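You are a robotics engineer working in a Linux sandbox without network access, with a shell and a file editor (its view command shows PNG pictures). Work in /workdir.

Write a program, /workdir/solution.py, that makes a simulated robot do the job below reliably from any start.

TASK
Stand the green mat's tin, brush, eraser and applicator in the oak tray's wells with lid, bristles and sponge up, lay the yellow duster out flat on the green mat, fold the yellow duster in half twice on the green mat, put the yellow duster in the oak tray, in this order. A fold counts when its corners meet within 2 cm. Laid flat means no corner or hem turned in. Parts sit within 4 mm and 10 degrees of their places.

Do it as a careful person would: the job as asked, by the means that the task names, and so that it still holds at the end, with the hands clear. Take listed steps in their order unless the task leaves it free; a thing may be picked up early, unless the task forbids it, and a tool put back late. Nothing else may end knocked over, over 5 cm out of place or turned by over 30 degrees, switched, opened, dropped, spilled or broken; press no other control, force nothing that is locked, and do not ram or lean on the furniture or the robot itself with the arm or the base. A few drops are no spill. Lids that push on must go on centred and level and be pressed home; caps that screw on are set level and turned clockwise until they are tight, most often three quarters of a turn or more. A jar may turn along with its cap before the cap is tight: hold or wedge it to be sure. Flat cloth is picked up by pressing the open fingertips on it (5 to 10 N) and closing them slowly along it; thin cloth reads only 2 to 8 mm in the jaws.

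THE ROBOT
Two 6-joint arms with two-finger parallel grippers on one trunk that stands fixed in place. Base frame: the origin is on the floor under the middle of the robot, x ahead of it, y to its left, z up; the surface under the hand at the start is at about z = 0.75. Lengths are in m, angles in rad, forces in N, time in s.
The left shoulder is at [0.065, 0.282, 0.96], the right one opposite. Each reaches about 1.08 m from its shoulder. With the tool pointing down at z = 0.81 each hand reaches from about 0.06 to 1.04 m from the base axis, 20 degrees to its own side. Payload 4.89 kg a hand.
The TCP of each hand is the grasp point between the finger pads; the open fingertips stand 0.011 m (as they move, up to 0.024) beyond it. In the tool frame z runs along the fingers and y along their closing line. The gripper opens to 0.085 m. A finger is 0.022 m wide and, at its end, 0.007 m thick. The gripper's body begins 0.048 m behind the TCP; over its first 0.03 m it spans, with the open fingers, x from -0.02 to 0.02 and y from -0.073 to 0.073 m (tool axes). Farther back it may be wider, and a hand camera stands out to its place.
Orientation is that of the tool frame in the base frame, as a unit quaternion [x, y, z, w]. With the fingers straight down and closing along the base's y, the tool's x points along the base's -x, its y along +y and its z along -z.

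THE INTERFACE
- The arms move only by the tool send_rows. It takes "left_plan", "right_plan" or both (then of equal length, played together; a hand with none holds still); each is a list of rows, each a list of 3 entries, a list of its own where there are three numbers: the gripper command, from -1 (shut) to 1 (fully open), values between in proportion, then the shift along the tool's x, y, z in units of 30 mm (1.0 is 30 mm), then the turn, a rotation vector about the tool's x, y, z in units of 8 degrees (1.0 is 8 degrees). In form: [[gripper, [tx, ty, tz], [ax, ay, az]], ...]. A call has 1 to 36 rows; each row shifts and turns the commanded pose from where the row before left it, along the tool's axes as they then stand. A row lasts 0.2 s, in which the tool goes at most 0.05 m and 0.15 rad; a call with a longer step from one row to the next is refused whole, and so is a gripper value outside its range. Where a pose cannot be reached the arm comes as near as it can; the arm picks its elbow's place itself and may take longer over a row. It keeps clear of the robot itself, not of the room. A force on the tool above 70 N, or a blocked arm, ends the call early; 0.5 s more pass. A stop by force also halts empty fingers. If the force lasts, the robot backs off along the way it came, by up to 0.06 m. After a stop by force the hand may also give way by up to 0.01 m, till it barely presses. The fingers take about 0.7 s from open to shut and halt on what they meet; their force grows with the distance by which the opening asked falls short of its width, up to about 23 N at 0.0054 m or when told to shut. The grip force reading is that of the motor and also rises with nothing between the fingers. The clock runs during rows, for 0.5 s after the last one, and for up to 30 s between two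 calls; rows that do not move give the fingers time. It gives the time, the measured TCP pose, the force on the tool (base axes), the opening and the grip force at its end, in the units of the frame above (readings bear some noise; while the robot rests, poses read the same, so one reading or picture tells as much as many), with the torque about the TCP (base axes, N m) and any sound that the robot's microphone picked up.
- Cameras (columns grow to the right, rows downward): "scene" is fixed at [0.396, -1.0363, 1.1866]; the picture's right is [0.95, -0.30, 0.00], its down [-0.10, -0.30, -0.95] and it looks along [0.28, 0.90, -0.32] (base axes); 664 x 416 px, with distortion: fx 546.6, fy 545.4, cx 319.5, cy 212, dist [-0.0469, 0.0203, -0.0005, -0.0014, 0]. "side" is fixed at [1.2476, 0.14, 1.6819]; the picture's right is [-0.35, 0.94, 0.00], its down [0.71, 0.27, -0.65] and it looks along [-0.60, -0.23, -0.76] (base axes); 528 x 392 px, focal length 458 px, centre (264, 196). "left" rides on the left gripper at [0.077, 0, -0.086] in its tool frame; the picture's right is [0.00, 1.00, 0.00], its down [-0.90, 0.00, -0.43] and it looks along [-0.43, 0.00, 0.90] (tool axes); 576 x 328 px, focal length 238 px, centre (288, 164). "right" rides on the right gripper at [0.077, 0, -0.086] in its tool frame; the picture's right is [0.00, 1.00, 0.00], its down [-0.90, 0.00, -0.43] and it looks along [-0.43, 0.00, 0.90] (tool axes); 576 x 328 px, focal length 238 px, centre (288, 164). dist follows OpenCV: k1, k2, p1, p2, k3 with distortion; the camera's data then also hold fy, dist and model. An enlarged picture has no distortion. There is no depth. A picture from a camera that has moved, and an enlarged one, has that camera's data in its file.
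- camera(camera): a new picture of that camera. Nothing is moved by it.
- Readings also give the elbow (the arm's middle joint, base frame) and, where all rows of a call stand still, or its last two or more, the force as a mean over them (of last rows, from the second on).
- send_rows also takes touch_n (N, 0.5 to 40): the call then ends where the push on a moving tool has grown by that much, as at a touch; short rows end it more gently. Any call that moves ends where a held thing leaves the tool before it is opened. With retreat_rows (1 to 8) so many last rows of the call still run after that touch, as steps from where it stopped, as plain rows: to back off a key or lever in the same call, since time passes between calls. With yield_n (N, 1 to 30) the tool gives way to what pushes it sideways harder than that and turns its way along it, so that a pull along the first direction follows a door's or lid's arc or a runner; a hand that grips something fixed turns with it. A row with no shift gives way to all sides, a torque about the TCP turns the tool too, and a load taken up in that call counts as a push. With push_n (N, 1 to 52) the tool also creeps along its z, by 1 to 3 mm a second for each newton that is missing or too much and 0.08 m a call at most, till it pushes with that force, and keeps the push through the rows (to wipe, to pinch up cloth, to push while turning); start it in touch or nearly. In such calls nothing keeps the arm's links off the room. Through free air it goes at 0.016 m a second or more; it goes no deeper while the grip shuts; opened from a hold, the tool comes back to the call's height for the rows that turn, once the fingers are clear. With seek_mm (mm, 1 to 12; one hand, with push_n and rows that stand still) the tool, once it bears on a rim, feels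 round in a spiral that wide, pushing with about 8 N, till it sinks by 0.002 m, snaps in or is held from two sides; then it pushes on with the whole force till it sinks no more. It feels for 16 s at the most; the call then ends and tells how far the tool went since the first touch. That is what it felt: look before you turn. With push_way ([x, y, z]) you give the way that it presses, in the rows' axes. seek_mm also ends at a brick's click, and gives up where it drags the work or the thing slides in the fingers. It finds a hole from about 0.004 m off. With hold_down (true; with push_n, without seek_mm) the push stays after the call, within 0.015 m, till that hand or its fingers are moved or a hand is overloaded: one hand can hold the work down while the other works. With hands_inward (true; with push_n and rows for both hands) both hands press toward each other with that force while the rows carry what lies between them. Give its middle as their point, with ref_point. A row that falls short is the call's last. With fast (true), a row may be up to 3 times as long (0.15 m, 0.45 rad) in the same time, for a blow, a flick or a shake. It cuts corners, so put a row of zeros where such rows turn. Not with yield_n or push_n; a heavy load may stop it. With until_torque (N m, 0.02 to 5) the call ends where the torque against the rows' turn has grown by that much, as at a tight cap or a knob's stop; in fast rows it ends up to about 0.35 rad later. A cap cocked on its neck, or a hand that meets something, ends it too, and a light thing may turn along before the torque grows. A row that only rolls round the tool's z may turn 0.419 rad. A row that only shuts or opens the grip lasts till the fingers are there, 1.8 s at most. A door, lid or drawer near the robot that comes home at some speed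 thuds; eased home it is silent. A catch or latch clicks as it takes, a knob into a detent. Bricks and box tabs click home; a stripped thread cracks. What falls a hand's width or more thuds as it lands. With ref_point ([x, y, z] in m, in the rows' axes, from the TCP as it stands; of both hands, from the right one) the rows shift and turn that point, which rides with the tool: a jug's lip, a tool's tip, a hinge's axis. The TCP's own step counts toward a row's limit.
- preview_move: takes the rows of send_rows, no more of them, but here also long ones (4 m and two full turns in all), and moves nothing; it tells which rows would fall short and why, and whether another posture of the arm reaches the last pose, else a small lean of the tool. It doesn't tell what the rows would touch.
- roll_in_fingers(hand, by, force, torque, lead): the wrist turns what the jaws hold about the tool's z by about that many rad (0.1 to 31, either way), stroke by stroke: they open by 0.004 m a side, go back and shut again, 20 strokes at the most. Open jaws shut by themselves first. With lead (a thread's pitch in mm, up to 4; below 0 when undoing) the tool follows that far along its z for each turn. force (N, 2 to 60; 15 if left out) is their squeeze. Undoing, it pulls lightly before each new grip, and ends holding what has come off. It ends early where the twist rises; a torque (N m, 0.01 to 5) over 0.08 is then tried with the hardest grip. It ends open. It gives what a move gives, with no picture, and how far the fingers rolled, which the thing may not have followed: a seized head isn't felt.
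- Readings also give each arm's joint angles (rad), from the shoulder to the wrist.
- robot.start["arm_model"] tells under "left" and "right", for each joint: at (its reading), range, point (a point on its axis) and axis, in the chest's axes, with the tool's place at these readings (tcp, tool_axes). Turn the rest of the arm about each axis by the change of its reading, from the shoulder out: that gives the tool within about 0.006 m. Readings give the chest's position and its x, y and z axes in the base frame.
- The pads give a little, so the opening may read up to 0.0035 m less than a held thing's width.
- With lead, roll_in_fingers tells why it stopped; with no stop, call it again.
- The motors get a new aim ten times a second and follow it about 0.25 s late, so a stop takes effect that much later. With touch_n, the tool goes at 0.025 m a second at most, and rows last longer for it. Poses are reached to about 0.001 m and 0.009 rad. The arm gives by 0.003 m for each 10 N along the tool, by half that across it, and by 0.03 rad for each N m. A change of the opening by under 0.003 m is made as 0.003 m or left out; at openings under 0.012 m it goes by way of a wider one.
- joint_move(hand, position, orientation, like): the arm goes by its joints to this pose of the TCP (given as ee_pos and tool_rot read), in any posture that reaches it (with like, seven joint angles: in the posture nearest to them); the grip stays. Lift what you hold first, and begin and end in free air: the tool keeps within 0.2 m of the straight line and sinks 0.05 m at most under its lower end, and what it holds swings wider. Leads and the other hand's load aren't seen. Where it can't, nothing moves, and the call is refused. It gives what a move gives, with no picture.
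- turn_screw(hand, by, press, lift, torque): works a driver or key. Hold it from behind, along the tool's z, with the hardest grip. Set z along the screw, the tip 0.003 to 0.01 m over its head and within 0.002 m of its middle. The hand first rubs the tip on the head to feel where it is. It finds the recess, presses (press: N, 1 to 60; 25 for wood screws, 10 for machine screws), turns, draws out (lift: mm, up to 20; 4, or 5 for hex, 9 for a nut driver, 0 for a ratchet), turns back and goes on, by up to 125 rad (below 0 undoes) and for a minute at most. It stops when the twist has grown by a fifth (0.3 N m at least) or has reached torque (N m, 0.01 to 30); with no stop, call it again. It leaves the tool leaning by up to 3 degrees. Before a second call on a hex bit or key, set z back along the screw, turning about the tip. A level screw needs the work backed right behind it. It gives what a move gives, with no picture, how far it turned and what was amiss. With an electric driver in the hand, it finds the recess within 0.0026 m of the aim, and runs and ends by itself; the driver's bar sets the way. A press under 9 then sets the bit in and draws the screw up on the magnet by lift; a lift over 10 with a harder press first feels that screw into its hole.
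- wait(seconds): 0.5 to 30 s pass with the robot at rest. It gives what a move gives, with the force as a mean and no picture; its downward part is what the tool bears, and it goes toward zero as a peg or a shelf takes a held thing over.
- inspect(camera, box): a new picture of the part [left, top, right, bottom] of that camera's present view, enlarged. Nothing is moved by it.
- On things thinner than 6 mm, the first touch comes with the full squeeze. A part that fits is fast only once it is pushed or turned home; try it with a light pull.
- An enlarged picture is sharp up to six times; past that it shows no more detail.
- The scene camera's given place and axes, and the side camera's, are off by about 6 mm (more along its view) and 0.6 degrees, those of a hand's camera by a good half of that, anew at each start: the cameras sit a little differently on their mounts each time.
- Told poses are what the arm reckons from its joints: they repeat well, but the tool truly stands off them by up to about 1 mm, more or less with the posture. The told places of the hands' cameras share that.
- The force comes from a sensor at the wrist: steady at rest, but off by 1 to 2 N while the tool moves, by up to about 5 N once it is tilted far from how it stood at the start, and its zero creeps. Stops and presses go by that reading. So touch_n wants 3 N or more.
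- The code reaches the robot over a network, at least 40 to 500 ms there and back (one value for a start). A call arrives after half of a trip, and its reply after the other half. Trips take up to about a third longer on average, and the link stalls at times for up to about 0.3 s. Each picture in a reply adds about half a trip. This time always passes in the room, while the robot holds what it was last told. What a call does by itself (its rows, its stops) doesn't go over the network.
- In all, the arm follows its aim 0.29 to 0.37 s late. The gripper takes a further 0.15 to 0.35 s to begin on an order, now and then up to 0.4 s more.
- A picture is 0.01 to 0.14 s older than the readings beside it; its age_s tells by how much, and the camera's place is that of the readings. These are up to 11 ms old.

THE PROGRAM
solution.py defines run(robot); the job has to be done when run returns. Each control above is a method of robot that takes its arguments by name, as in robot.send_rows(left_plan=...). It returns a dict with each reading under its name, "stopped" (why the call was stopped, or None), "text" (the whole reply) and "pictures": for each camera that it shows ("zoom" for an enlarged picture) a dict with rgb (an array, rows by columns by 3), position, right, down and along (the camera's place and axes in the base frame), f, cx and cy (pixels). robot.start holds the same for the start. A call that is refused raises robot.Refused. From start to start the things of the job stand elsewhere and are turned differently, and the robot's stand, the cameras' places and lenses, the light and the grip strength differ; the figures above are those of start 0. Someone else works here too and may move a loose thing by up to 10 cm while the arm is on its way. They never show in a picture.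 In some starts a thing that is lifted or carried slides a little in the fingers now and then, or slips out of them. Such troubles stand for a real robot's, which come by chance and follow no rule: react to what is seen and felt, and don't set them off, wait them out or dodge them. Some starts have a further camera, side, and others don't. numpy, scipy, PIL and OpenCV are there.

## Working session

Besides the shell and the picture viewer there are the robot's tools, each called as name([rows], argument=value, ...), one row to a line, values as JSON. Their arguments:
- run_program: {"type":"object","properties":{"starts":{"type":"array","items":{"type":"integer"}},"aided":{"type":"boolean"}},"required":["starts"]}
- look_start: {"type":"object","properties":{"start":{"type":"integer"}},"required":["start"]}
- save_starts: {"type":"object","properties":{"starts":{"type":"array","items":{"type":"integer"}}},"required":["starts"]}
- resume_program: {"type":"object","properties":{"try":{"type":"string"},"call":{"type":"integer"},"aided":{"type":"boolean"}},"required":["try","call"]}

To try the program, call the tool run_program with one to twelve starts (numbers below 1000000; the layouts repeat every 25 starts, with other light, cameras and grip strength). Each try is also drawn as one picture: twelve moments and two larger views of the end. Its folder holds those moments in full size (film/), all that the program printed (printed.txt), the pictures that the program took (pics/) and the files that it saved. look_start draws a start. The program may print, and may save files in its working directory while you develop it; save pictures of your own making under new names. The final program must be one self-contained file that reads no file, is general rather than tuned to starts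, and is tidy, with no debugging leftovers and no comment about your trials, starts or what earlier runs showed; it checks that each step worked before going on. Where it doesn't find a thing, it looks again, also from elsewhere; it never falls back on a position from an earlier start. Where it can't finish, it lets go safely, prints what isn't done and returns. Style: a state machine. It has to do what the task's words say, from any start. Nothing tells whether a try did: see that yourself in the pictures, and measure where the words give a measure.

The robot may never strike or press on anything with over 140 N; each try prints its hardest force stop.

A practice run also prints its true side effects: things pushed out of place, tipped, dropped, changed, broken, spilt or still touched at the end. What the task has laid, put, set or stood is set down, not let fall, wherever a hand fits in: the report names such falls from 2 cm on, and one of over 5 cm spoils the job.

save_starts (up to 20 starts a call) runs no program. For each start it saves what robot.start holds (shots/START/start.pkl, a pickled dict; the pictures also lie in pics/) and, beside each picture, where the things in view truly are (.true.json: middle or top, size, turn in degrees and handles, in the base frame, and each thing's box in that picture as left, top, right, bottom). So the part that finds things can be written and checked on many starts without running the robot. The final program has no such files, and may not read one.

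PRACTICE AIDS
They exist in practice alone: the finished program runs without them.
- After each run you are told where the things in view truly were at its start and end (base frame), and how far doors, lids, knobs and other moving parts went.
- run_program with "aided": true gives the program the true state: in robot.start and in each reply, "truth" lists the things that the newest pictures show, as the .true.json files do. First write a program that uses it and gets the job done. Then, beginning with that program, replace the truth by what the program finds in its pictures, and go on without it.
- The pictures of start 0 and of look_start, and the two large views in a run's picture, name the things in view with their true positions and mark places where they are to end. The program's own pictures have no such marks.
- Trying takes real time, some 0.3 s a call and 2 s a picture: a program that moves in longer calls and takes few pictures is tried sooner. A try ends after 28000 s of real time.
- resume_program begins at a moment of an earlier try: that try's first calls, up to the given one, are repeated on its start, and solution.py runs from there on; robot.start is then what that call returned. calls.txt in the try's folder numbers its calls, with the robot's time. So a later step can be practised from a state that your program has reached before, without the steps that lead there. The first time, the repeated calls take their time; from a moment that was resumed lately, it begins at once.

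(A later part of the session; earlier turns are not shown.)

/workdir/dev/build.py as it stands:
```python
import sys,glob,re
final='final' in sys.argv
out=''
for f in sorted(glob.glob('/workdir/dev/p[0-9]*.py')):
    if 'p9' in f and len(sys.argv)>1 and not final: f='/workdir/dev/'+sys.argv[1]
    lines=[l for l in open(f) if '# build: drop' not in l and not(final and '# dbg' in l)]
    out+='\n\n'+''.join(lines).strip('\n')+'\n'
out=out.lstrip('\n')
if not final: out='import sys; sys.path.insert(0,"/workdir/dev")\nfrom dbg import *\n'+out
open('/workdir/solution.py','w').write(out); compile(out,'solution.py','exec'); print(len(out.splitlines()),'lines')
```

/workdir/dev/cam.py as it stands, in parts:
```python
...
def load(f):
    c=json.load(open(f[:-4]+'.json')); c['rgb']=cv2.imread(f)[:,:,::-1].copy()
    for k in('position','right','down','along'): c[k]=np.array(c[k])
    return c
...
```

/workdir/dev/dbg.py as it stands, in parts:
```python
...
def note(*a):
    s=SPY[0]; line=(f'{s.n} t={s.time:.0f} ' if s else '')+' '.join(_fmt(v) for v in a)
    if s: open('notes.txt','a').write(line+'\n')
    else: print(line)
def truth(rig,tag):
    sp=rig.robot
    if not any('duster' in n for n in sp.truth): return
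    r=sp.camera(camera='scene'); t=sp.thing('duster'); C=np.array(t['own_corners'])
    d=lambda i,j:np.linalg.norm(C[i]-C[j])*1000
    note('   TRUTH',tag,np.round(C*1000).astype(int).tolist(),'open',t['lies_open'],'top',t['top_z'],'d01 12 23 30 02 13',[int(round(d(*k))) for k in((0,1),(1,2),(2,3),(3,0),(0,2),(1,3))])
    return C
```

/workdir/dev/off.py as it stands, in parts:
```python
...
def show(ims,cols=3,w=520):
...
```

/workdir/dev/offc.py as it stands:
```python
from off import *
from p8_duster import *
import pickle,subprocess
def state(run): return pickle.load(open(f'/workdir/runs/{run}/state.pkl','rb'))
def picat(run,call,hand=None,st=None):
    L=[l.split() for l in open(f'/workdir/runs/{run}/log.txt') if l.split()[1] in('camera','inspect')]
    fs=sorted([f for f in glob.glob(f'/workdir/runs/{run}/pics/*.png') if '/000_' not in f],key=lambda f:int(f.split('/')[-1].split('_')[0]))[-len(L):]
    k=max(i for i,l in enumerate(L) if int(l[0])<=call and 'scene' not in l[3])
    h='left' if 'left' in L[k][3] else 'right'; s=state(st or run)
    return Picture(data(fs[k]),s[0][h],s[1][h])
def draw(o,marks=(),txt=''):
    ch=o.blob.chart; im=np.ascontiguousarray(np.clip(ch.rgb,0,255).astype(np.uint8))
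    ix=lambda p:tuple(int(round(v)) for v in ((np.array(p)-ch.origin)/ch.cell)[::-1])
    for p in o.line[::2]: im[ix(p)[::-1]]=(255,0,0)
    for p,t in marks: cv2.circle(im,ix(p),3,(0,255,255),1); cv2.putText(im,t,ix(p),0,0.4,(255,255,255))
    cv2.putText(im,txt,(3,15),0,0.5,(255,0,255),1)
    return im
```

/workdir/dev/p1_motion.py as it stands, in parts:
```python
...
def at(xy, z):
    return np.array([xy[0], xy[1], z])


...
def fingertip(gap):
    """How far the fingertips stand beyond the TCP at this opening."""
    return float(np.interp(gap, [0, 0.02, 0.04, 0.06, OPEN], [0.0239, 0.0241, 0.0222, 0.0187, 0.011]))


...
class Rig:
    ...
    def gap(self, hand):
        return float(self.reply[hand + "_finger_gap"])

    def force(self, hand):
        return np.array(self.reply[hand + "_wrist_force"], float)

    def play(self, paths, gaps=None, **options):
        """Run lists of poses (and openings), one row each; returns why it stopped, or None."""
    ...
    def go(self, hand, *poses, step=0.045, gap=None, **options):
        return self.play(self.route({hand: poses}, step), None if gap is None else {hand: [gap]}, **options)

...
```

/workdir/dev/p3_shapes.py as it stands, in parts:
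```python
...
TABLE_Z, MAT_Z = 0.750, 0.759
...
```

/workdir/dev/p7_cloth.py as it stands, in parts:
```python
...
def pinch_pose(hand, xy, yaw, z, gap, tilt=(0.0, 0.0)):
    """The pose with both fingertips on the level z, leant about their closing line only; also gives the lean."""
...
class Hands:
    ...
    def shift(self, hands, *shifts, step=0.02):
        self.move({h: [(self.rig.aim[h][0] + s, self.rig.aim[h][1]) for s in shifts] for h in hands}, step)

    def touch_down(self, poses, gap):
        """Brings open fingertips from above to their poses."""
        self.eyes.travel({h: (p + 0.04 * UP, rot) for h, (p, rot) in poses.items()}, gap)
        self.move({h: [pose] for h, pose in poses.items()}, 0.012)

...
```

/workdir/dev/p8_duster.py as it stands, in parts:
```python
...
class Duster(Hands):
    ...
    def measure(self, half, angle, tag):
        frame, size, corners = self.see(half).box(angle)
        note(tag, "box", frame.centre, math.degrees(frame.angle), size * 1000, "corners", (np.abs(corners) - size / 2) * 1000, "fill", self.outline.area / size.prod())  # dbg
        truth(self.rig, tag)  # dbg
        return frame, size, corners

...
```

View /tmp/m.png

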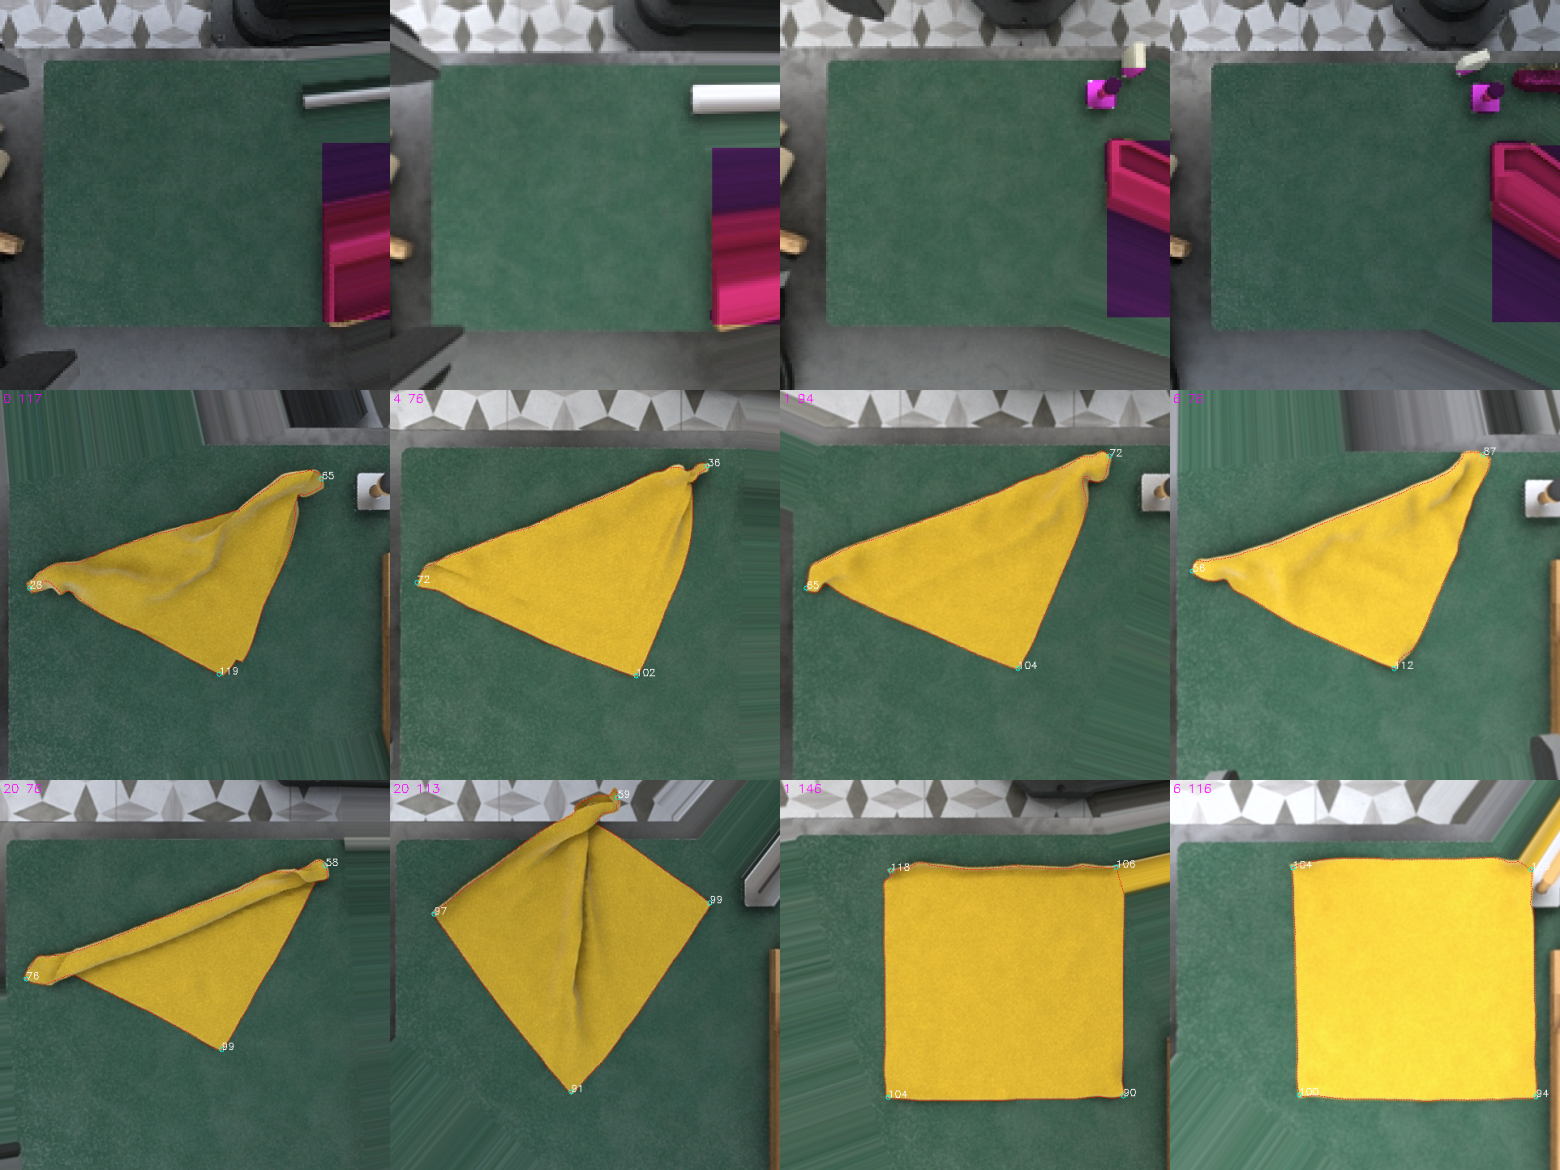

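```bash
cd /workdir; for r in "0 119 122" "4 78 81" "1 96 99" "6 78 81" "20 78 81"; do set -- $r; sed -n "$(($2+1)),$3p" runs/038_start$1/log.txt | sed 's/left_finger_force=[^ ]* //; s/right_finger_force=[^ ]*//; s/real=[^ ]* //; s/_ee_pos//g; s/_wrist_force/F/g; s/_finger_gap/g/g' | cut -c1-330; echo; done
```

```text
120 send_rows {'left_plan': 17, 'right_plan': 17} stopped=None time=205.3 left=[0.5278, -0.173, 0.8205] leftF=[-0.5, -0.2, 0.2] leftg=0.0364 right=[0.7433, -0.2867, 0.8227] rightF=[0.5, 0.2, -0.3] rightg=0.0364 
121 send_rows {'left_plan': 4, 'right_plan': 4} stopped=None time=206.8 left=[0.5277, -0.1732, 0.7826] leftF=[-0.9, 0.4, 5.6] leftg=0.0368 right=[0.743, -0.2865, 0.7834] rightF=[-0.9, -0.6, 3.0] rightg=0.0368 
122 send_rows {'left_plan': 6, 'right_plan': 6, 'push_n': 7} stopped=None time=214.3 left=[0.5279, -0.1741, 0.7842] leftF=[-1.6, -0.9, 6.4] left_mean force=[-1.95, -0.98, 7.07] leftg=0.0044 right=[0.7436, -0.286, 0.7845] rightF=[1.6, 1.0, 6.9] right_mean force=[0.81, 0.64, 7.04] rightg=0.0 

79 send_rows {'left_plan': 21, 'right_plan': 21} stopped=None time=141.3 left=[0.6625, -0.2834, 0.8221] leftF=[1.0, 0.0, -0.3] leftg=0.036 right=[0.8956, -0.3632, 0.824] rightF=[0.0, 0.1, 0.7] rightg=0.036 
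80 send_rows {'left_plan': 4, 'right_plan': 4} stopped=None time=142.8 left=[0.6624, -0.2833, 0.7827] leftF=[1.1, 0.4, 0.4] leftg=0.036 right=[0.8958, -0.3633, 0.7842] rightF=[0.4, 0.1, 0.6] rightg=0.036 
81 send_rows {'left_plan': 6, 'right_plan': 6, 'push_n': 7} stopped=None time=146.2 left=[0.6654, -0.2843, 0.7871] leftF=[4.9, -0.3, 8.9] left_mean force=[1.64, 1.12, 7.83] leftg=0.004 right=[0.8961, -0.3634, 0.7841] rightF=[-1.8, -0.3, 7.8] right_mean force=[-0.77, -0.46, 6.88] rightg=0.0 

97 send_rows {'left_plan': 16, 'right_plan': 16} stopped=None time=207.5 left=[0.648, -0.0679, 0.8205] leftF=[0.1, 0.1, 0.0] leftg=0.0365 right=[0.889, -0.1699, 0.8226] rightF=[-0.6, -0.1, -0.4] rightg=0.036 
98 send_rows {'left_plan': 4, 'right_plan': 4} stopped=None time=209.5 left=[0.6478, -0.068, 0.7824] leftF=[-1.6, 1.1, 7.6] leftg=0.0368 right=[0.8884, -0.1702, 0.7837] rightF=[-0.1, -0.1, 1.3] rightg=0.036 
99 send_rows {'left_plan': 6, 'right_plan': 6, 'push_n': 7} stopped=None time=217.3 left=[0.6478, -0.0673, 0.7839] leftF=[1.6, 1.9, 6.8] left_mean force=[0.91, 2.14, 7.04] leftg=0.0023 right=[0.8886, -0.1704, 0.7845] rightF=[-1.2, -2.0, 6.9] right_mean force=[-1.44, -2.09, 6.93] rightg=0.0023 

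79 send_rows {'left_plan': 19, 'right_plan': 19} stopped=None time=177.6 left=[0.5418, -0.2304, 0.8249] leftF=[0.5, -0.1, 0.3] leftg=0.036 right=[0.7812, -0.3293, 0.8233] rightF=[-0.3, -0.7, 0.3] rightg=0.0364 
80 send_rows {'left_plan': 4, 'right_plan': 4} stopped=None time=179.6 left=[0.5417, -0.2303, 0.7853] leftF=[-0.2, 0.3, 0.4] leftg=0.036 right=[0.7815, -0.3295, 0.7836] rightF=[-0.5, 0.0, 0.5] rightg=0.0364 
81 send_rows {'left_plan': 6, 'right_plan': 6, 'push_n': 7} stopped=None time=183.7 left=[0.5421, -0.2305, 0.7843] leftF=[1.5, 1.9, 5.6] left_mean force=[0.83, 2.96, 6.56] leftg=0.002 right=[0.7818, -0.3299, 0.7838] rightF=[-0.2, 0.0, 5.6] right_mean force=[-0.8, -0.6, 6.8] rightg=0.0024 

79 send_rows {'left_plan': 19, 'right_plan': 19} stopped=None time=156.4 left=[0.6151, -0.2153, 0.8243] leftF=[0.0, -0.5, 1.2] leftg=0.0361 right=[0.8192, -0.3302, 0.824] rightF=[-0.3, 0.1, 0.9] rightg=0.0361 
80 send_rows {'left_plan': 4, 'right_plan': 4} stopped=None time=158.2 left=[0.6152, -0.2155, 0.785] leftF=[0.1, 0.0, 1.2] leftg=0.0361 right=[0.8196, -0.3302, 0.7846] rightF=[-0.2, 0.0, 0.7] rightg=0.0361 
81 send_rows {'left_plan': 6, 'right_plan': 6, 'push_n': 7} stopped=None time=166.1 left=[0.6154, -0.2157, 0.7852] leftF=[-0.3, 1.8, 7.5] left_mean force=[0.57, 1.52, 7.07] leftg=0.0035 right=[0.8201, -0.3308, 0.7836] rightF=[-1.8, 0.3, 7.1] right_mean force=[-0.92, -1.31, 7.0] rightg=0.002 
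```

```bash
cd /workdir/dev; python3 - <<'E'
from offc import *
ims=[]
for s,c in ((20,128),(20,141),(1,161),(1,177),(6,131),(6,144)):
    p=picat(f'038_start{s}',c); ims.append(p.rgb)
show(ims,2,780)
E
sed -n 130,140p ../runs/038_start20/log.txt | sed 's/left_ee.*right_ee/r/; s/right_finger_force=[^ ]*//; s/real=[^ ]* //; s/_wrist_force/F/g; s/_finger_gap/g/g' | cut -c1-230;sed -n 133,139p ../runs/038_start6/log.txt | sed 's/left_ee.*right_ee/r/; s/right_finger_force=[^ ]*//; s/real=[^ ]* //; s/_wrist_force/F/g; s/_finger_gap/g/g' | cut -c1-230
```

```text
130 send_rows {'right_plan': 1} stopped=None time=277.1 r_pos=[0.7353, -0.3449, 1.0572] rightF=[-0.3, 0.7, 0.6] right_mean force=[-0.09, 0.72, 0.55] rightg=0.0847 
131 send_rows {'right_plan': 8} stopped=None time=279.6 r_pos=[0.6755, -0.2119, 0.8219] rightF=[0.5, 0.3, 1.2] rightg=0.0499 
132 send_rows {'right_plan': 4} stopped=None time=281.2 r_pos=[0.6752, -0.2117, 0.7819] rightF=[0.3, 0.0, 1.4] rightg=0.0499 
133 send_rows {'right_plan': 3, 'push_n': 4} stopped=None time=282.6 r_pos=[0.6753, -0.2119, 0.7805] rightF=[-0.2, -0.3, 2.3] right_mean force=[0.27, -0.03, 1.39] rightg=0.0499 
134 send_rows {'right_plan': 8, 'push_n': 4} stopped=None time=285.1 r_pos=[0.6749, -0.2363, 0.7841] rightF=[0.3, 2.4, 3.3] right_mean force=[0.11, 3.04, 4.0] rightg=0.0024 
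135 send_rows {'right_plan': 3} stopped=None time=286.5 r_pos=[0.675, -0.2365, 0.7871] rightF=[0.6, 1.1, -0.2] right_mean force=[0.23, 0.95, 0.01] rightg=0.0024 
136 send_rows {'right_plan': 12} stopped=None time=289.9 r_pos=[0.6753, -0.4612, 0.7917] rightF=[-0.5, -0.7, 1.3] rightg=0.0024 
137 send_rows {'right_plan': 1} stopped=None time=291.3 r_pos=[0.6752, -0.461, 0.7916] rightF=[-0.8, -0.9, 1.3] right_mean force=[-0.76, -0.74, 1.3] rightg=0.0205 
138 send_rows {'right_plan': 6} stopped=None time=293.3 r_pos=[0.6746, -0.5153, 0.8621] rightF=[-0.3, -1.4, 0.4] rightg=0.0205 
139 send_rows {'right_plan': 1} stopped=None time=294.4 r_pos=[0.6744, -0.515, 0.9] rightF=[-0.9, -1.2, 0.2] rightg=0.0205 
140 send_rows {'right_plan': 8} stopped=None time=296.8 r_pos=[0.7341, -0.4203, 0.921] rightF=[0.3, -0.1, 1.0] right_mean force=[0.12, -0.11, 0.88] rightg=0.0851 
133 send_rows {'right_plan': 1} stopped=None time=312.6 r_pos=[0.6831, -0.2852, 1.0556] rightF=[-1.5, -0.1, -0.7] right_mean force=[-1.3, -0.04, -0.49] rightg=0.0852 
134 send_rows {'right_plan': 8} stopped=None time=315.3 r_pos=[0.6231, -0.1625, 0.8204] rightF=[-0.1, -0.2, 0.4] rightg=0.0504 
135 send_rows {'right_plan': 4} stopped=None time=317.3 r_pos=[0.6228, -0.1625, 0.7809] rightF=[0.0, -0.4, 0.4] rightg=0.0504 
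136 send_rows {'right_plan': 3, 'push_n': 4} stopped=None time=319.0 r_pos=[0.6229, -0.1623, 0.7806] rightF=[-1.4, -1.1, 4.8] right_mean force=[-1.23, -0.79, 3.85] rightg=0.0508 
137 send_rows {'right_plan': 8, 'push_n': 4} stopped=None time=321.7 r_pos=[0.6231, -0.1863, 0.7844] rightF=[-1.2, 2.3, 4.1] right_mean force=[-1.02, 2.99, 4.16] rightg=0.0048 
138 send_rows {'right_plan': 3} stopped=None time=324.1 r_pos=[0.6232, -0.1873, 0.7865] rightF=[-0.9, 0.2, 0.2] right_mean force=[-0.77, 0.53, 0.25] rightg=0.0024 
139 send_rows {'right_plan': 12} stopped=None time=327.6 r_pos=[0.6251, -0.4135, 0.7912] rightF=[-1.4, -1.5, -1.8] rightg=0.0024 
```

View /tmp/m.png

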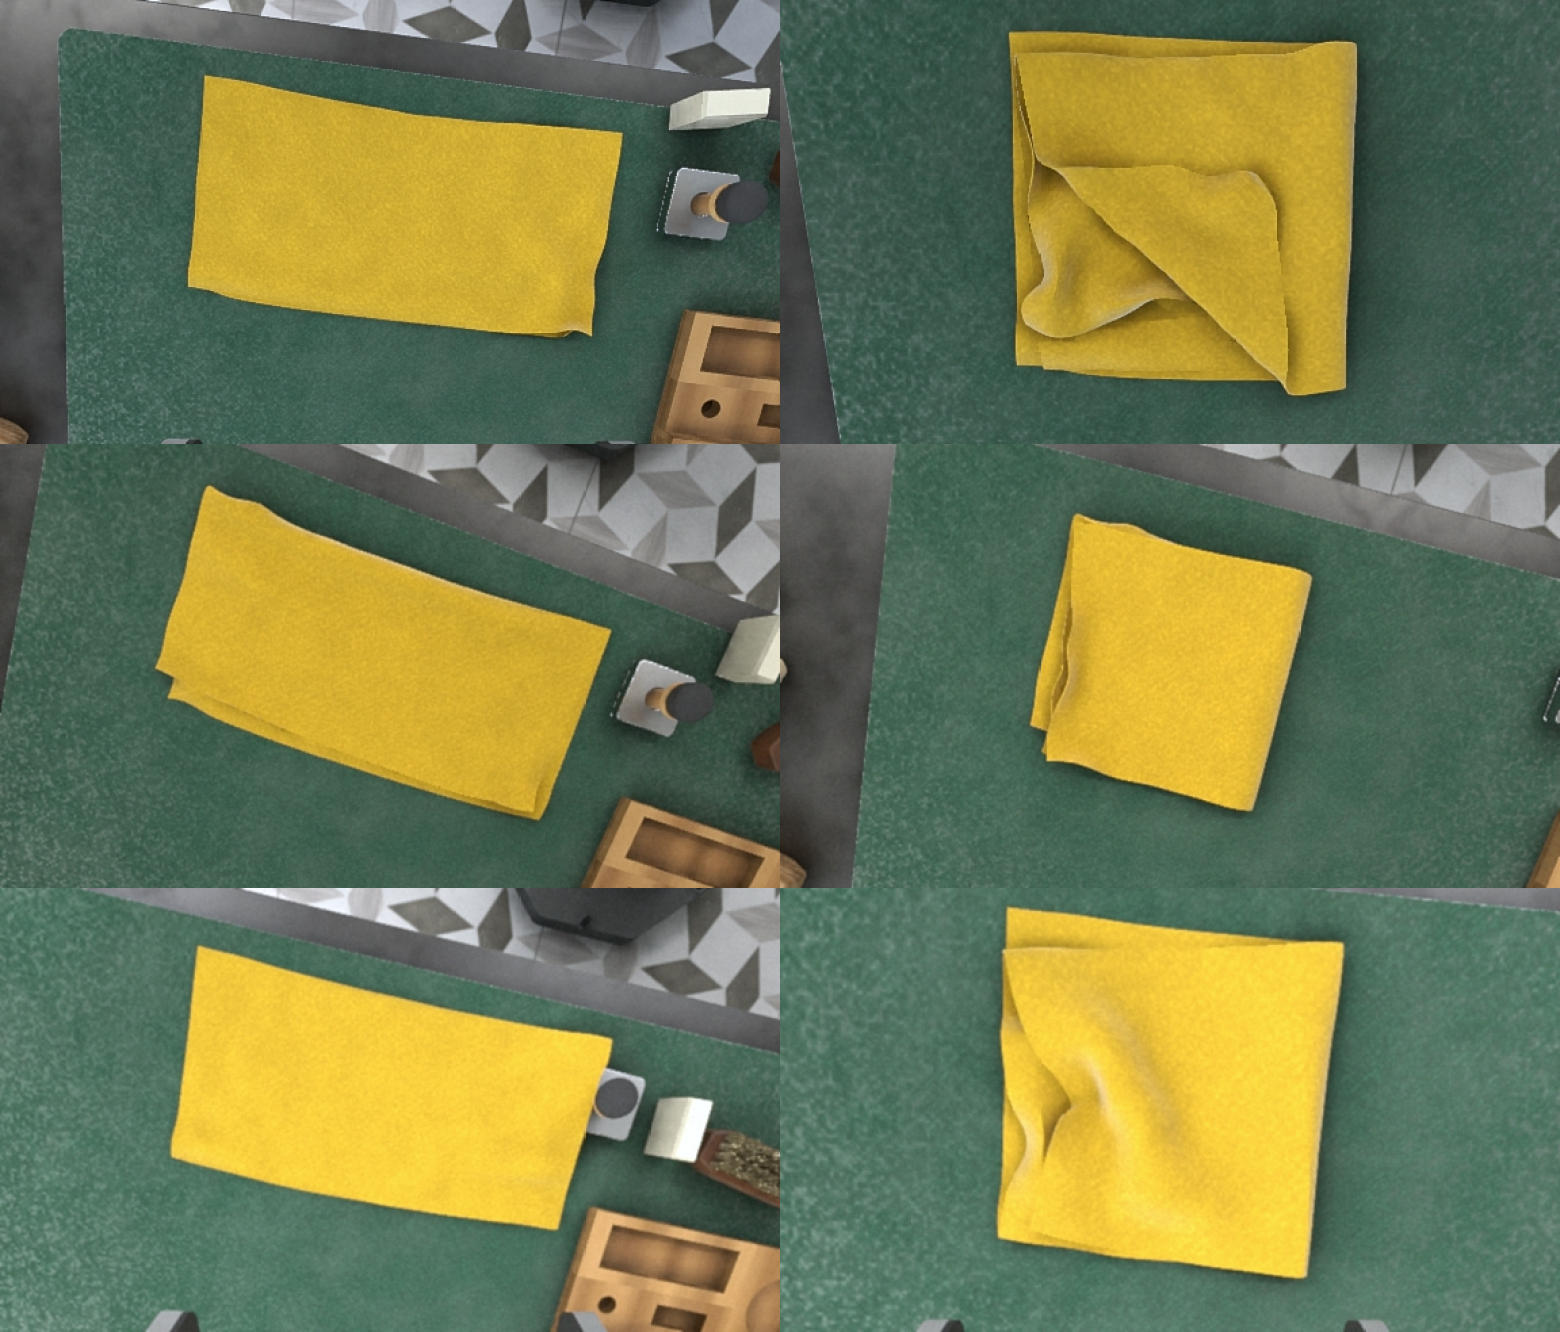

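```bash
cd /workdir/dev; cat > rs.py <<'E'
import pickle
def resume(robot,run,G,held=()):
    """G: the program's globals"""
    from dbg import Spy
    st=pickle.load(open(f'/workdir/runs/{run}/state.pkl','rb'))
    pickle.dump(st,open('state.pkl','wb'))
    robot=Spy(robot); robot.start=dict(robot.start); robot.start['pictures']=st[2]
    rig=G['Rig'](robot)
    for h in held: rig.asked[h]=0
    eyes=G['Eyes'](rig); eyes.error,eyes.balance=st[0],st[1]
    kit=G['Kit'](rig,eyes,G['Frame'](*st[3]),G['Frame'](*st[4]))
    d=G['Duster'](rig,eyes,kit)
    d.floor=G['Chart']([],kit.mat.out((0.0,-0.1)),0.32,0.759,0.004); d.room=st[6]
    d.place=kit.mat.out((-0.1,-0.1))
    return d
E
cat > e1.py <<'E'
from rs import resume
def tilted(d,h,edge,way,yaw,bite,gap,lam,z):
    return pinch_pose(h, edge + way * (bite - gap / 2), yaw, z, gap, way * lam)[0]
def run(robot):
    d=resume(robot,'038_start20',globals()); rig=d.rig; h='right'
    d.place=d.kit.mat.out((-0.12,-0.1))
    frame,size,corners=d.measure(0.17,0,'strip')
    way=-frame.axes[1]; edge=frame.out((0,size[1]/2)); bite=0.04; gap=0.05
    Z=lambda: rig.robot.inspect(camera=h,box=[208,140,368,260])
    for lam in (0.0,0.01,0.02,0.03,0.04,0.06):
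        pose=tilted(d,h,edge,way,frame.angle,bite,gap,lam,MAT_Z+0.005)
        if lam==0: d.touch_down({h:pose},gap)
        rig.go(h,pose,pose,pose); T0=np.array(rig.reply['right_torque']); F0=rig.force(h)
        rig.play({h:[rig.aim[h]]*6},push_n=7)
        T=np.array(rig.reply['right_torque'])-T0; F=rig.force(h)-F0; p,R=rig.pose(h)
        note('lam',lam,'real',R[:2,2]@way,'T0',T0,'T',T,'F',F,'lever',(T[0]-0.022*F[1])/F[2],'tipz',(p+R[:,2]*fingertip(gap))[2]*1000)
    lam=0.025; hgt=lam*(gap+0.007)
    rig.go(h,tilted(d,h,edge,way,frame.angle,bite,gap,lam,MAT_Z+0.005)); rig.play({h:[rig.aim[h]]*6},push_n=7); Z()
    z=(rig.aim[h][0]+rig.aim[h][1][:,2]*fingertip(gap))[2]
    for g in (0.04,0.03,0.02,0.01,0.0):
        l=min(0.12,hgt/(g+0.007))
        pose=tilted(d,h,edge,way,frame.angle,bite,g,l,z)
        rig.play({h:[pose]*3},{h:[g]},push_n=7); Z()
        T=np.array(rig.reply['right_torque'])-T0; F=rig.force(h)-F0; p,R=rig.pose(h); z=(p+R[:,2]*fingertip(g))[2]
        note('g',g,rig.gap(h),'real',R[:2,2]@way,'T',T,'F',F,'lever',(T[0]-0.022*F[1])/F[2],'tipz',z*1000)
    d.shift([h],at(way*0.01,0.03)); Z(); note('gap',rig.gap(h)); truth(rig,'lift')
    d.shift([h],at(way*0.04,0.04)); rig.robot.camera(camera=h); truth(rig,'lift')
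E
cd ..; python3 dev/build.py e1.py; sed -n 126,130p runs/038_start20/calls.txt
```

```text
1348 lines
126 271.1 s send_rows
127 275.6 s send_rows
128 275.7 s inspect
129 276.0 s camera
130 277.1 s send_rows
```

resume_program(try="038_start20", call=128, aided=true)

```text
start 20: the program ran to its end; ended at 321 s after 38 calls; force stops 0; side effects: polishing cloth is still touched; picture: runs/039_start20/film.png
truly, at the start (base frame, m): red dubbin tin middle [0.654, 0.109, 0.773], turned -142.0 degrees; goat-hair buffing brush middle [0.611, -0.043, 0.779], turned -93.0 degrees; sponge-tipped applicator middle [0.642, -0.142, 0.794], turned -90.0 degrees; suede eraser middle [0.589, -0.167, 0.781], turned -71.0 degrees; yellow duster middle [0.697, 0.272, 0.767], its own corners [[0.594, 0.292, 0.767], [0.609, 0.218, 0.76], [0.791, 0.275, 0.751], [0.755, 0.376, 0.759]], 28% lying open; green mat top [0.8, -0.36, 0.759], turned 180.0 degrees; oak tray top [0.908, -0.025, 0.765], turned 180.0 degrees; green mat middle [0.8, -0.24, 0.754], turned -90.0 degrees; steel applicator holder middle [0.642, -0.142, 0.766], turned -90.0 degrees; canvas white lid middle [0.9, 0.26, 0.764], turned -105.0 degrees; canvas white tin middle [0.9, 0.26, 0.758], turned -105.0 degrees; oak valet tray middle [0.862, -0.025, 0.774], turned -90.0 degrees; black polish dauber middle [0.912, 0.38, 0.764], turned 10.0 degrees; black polish lid middle [0.91, 0.16, 0.764], turned -80.0 degrees; black polish tin middle [0.91, 0.16, 0.758], turned -80.0 degrees; white-bristled dauber middle [0.913, 0.44, 0.764], turned 5.0 degrees
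truly, at the end (base frame, m): red dubbin tin middle [0.654, 0.109, 0.773], turned -142.0 degrees; goat-hair buffing brush middle [0.611, -0.043, 0.779], turned -93.0 degrees; sponge-tipped applicator middle [0.642, -0.142, 0.794], turned -90.0 degrees; suede eraser middle [0.584, -0.153, 0.781], turned -81.0 degrees; yellow duster middle [0.679, -0.355, 0.769], its own corners [[0.727, -0.302, 0.841], [0.745, -0.493, 0.761], [0.744, -0.499, 0.76], [0.732, -0.22, 0.776]], 47% lying open; green mat top [0.8, -0.36, 0.759], turned 180.0 degrees; oak tray top [0.908, -0.025, 0.765], turned 180.0 degrees; green mat middle [0.8, -0.24, 0.754], turned -90.0 degrees; steel applicator holder middle [0.642, -0.142, 0.766], turned -90.0 degrees; oak valet tray middle [0.862, -0.025, 0.774], turned -90.0 degrees; beige rag middle [0.742, -0.719, 0.767], its own corners [[0.753, -0.725, 0.753], [0.825, -0.766, 0.753], [0.674, -0.822, 0.757], [0.67, -0.679, 0.753]], 38% lying open
```

```bash
cd /workdir; cat runs/039_start20/notes.txt | head -80; ls runs/039_start20/pics | tail -30; cat dev/e1.py
```

```text
3 t=278 strip box [0.6762 -0.3462] -0.3572 [148.1 297.3] corners [[1.494 -4.428] [-7.702 0.8051] [-10.21 2.627] [1.929 -5.341]] fill 0.9962
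4 t=278    TRUTH strip [[741 -201 782] [744 -492 761] [744 -497 760] [739 -211 769]] open 0.51 top 0.782 d01 12 23 30 02 13 [292 5 286 17 297 281]
9 t=288 lam 0 real 0.006 T0 [0 -0.03 -0.02] T [-0.26 0.1 -0.03] F [-0.8 0.6 5.7] lever -0.04793 tipz 760.3
11 t=291 lam 0.01 real 0.012 T0 [-0.03 -0.04 0] T [-0.25 0.05 -0.06] F [-1.3 0.3 6.4] lever -0.04009 tipz 759.9
13 t=294 lam 0.02 real 0.02 T0 [-0.05 -0.03 -0.01] T [-0.25 0.14 -0.04] F [-0.8 0.2 7.1] lever -0.03583 tipz 759.7
15 t=298 lam 0.03 real 0.024 T0 [-0.09 0.03 -0.01] T [0 0 -0.02] F [-1.3 -0.9 6.4] lever 0.003094 tipz 759.9
17 t=301 lam 0.04 real 0.03198 T0 [-0.04 -0.03 -0.02] T [0.06 0.02 0.01] F [-1.6 0.3 6.1] lever 0.008754 tipz 759.7
19 t=305 lam 0.06 real 0.06194 T0 [0 0.06 -0.02] T [0.13 -0.04 0.03] F [-1.8 -0.2 5.1] lever 0.02635 tipz 760.6
24 t=310 g 0.04 0.0407 real 0.03 T [0 0.05 0.02] F [-0.4 2.1 6.9] lever -0.006696 tipz 759.4
26 t=311 g 0.03 0.0304 real 0.03597 T [-0.05 0.06 -0.01] F [0.5 3.9 5.3] lever -0.02562 tipz 759.8
28 t=313 g 0.02 0.0185 real 0.05595 T [-0.08 -0.04 -0.01] F [-0.2 2 7.6] lever -0.01632 tipz 759.2
30 t=315 g 0.01 0.0123 real 0.07998 T [-0.05 0.07 0] F [1.3 3.6 5.9] lever -0.0219 tipz 759.8
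32 t=317 g 0 0.0108 real 0.1198 T [-0.07 -0.01 -0.01] F [0.2 4.7 5.3] lever -0.03272 tipz 760.1
34 t=318 gap 0.0108
35 t=318    TRUTH lift [[729 -252 815] [745 -493 761] [744 -499 760] [731 -220 776]] open 0.48 top 0.815 d01 12 23 30 02 13 [247 6 280 50 253 274]
38 t=320    TRUTH lift [[727 -302 841] [745 -493 761] [744 -499 760] [732 -220 776]] open 0.47 top 0.849 d01 12 23 30 02 13 [208 6 280 105 214 274]
159_zoom.json
159_zoom.png
162_zoom.json
162_zoom.png
163_scene.json
163_scene.png
182_zoom.json
182_zoom.png
184_zoom.json
184_zoom.png
187_zoom.json
187_zoom.png
189_zoom.json
189_zoom.png
191_zoom.json
191_zoom.png
193_zoom.json
193_zoom.png
195_zoom.json
195_zoom.png
196_scene.json
196_scene.png
198_right.json
198_right.png
199_scene.json
199_scene.png
from rs import resume
def tilted(d,h,edge,way,yaw,bite,gap,lam,z):
    return pinch_pose(h, edge + way * (bite - gap / 2), yaw, z, gap, way * lam)[0]
def run(robot):
    d=resume(robot,'038_start20',globals()); rig=d.rig; h='right'
    d.place=d.kit.mat.out((-0.12,-0.1))
    frame,size,corners=d.measure(0.17,0,'strip')
    way=-frame.axes[1]; edge=frame.out((0,size[1]/2)); bite=0.04; gap=0.05
    Z=lambda: rig.robot.inspect(camera=h,box=[208,140,368,260])
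    for lam in (0.0,0.01,0.02,0.03,0.04,0.06):
        pose=tilted(d,h,edge,way,frame.angle,bite,gap,lam,MAT_Z+0.005)
        if lam==0: d.touch_down({h:pose},gap)
        rig.go(h,pose,pose,pose); T0=np.array(rig.reply['right_torque']); F0=rig.force(h)
        rig.play({h:[rig.aim[h]]*6},push_n=7)
        T=np.array(rig.reply['right_torque'])-T0; F=rig.force(h)-F0; p,R=rig.pose(h)
        note('lam',lam,'real',R[:2,2]@way,'T0',T0,'T',T,'F',F,'lever',(T[0]-0.022*F[1])/F[2],'tipz',(p+R[:,2]*fingertip(gap))[2]*1000)
    lam=0.025; hgt=lam*(gap+0.007)
    rig.go(h,tilted(d,h,edge,way,frame.angle,bite,gap,lam,MAT_Z+0.005)); rig.play({h:[rig.aim[h]]*6},push_n=7); Z()
    z=(rig.aim[h][0]+rig.aim[h][1][:,2]*fingertip(gap))[2]
    for g in (0.04,0.03,0.02,0.01,0.0):
        l=min(0.12,hgt/(g+0.007))
        pose=tilted(d,h,edge,way,frame.angle,bite,g,l,z)
        rig.play({h:[pose]*3},{h:[g]},push_n=7); Z()
        T=np.array(rig.reply['right_torque'])-T0; F=rig.force(h)-F0; p,R=rig.pose(h); z=(p+R[:,2]*fingertip(g))[2]
        note('g',g,rig.gap(h),'real',R[:2,2]@way,'T',T,'F',F,'lever',(T[0]-0.022*F[1])/F[2],'tipz',z*1000)
    d.shift([h],at(way*0.01,0.03)); Z(); note('gap',rig.gap(h)); truth(rig,'lift')
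    d.shift([h],at(way*0.04,0.04)); rig.robot.camera(camera=h); truth(rig,'lift')
```

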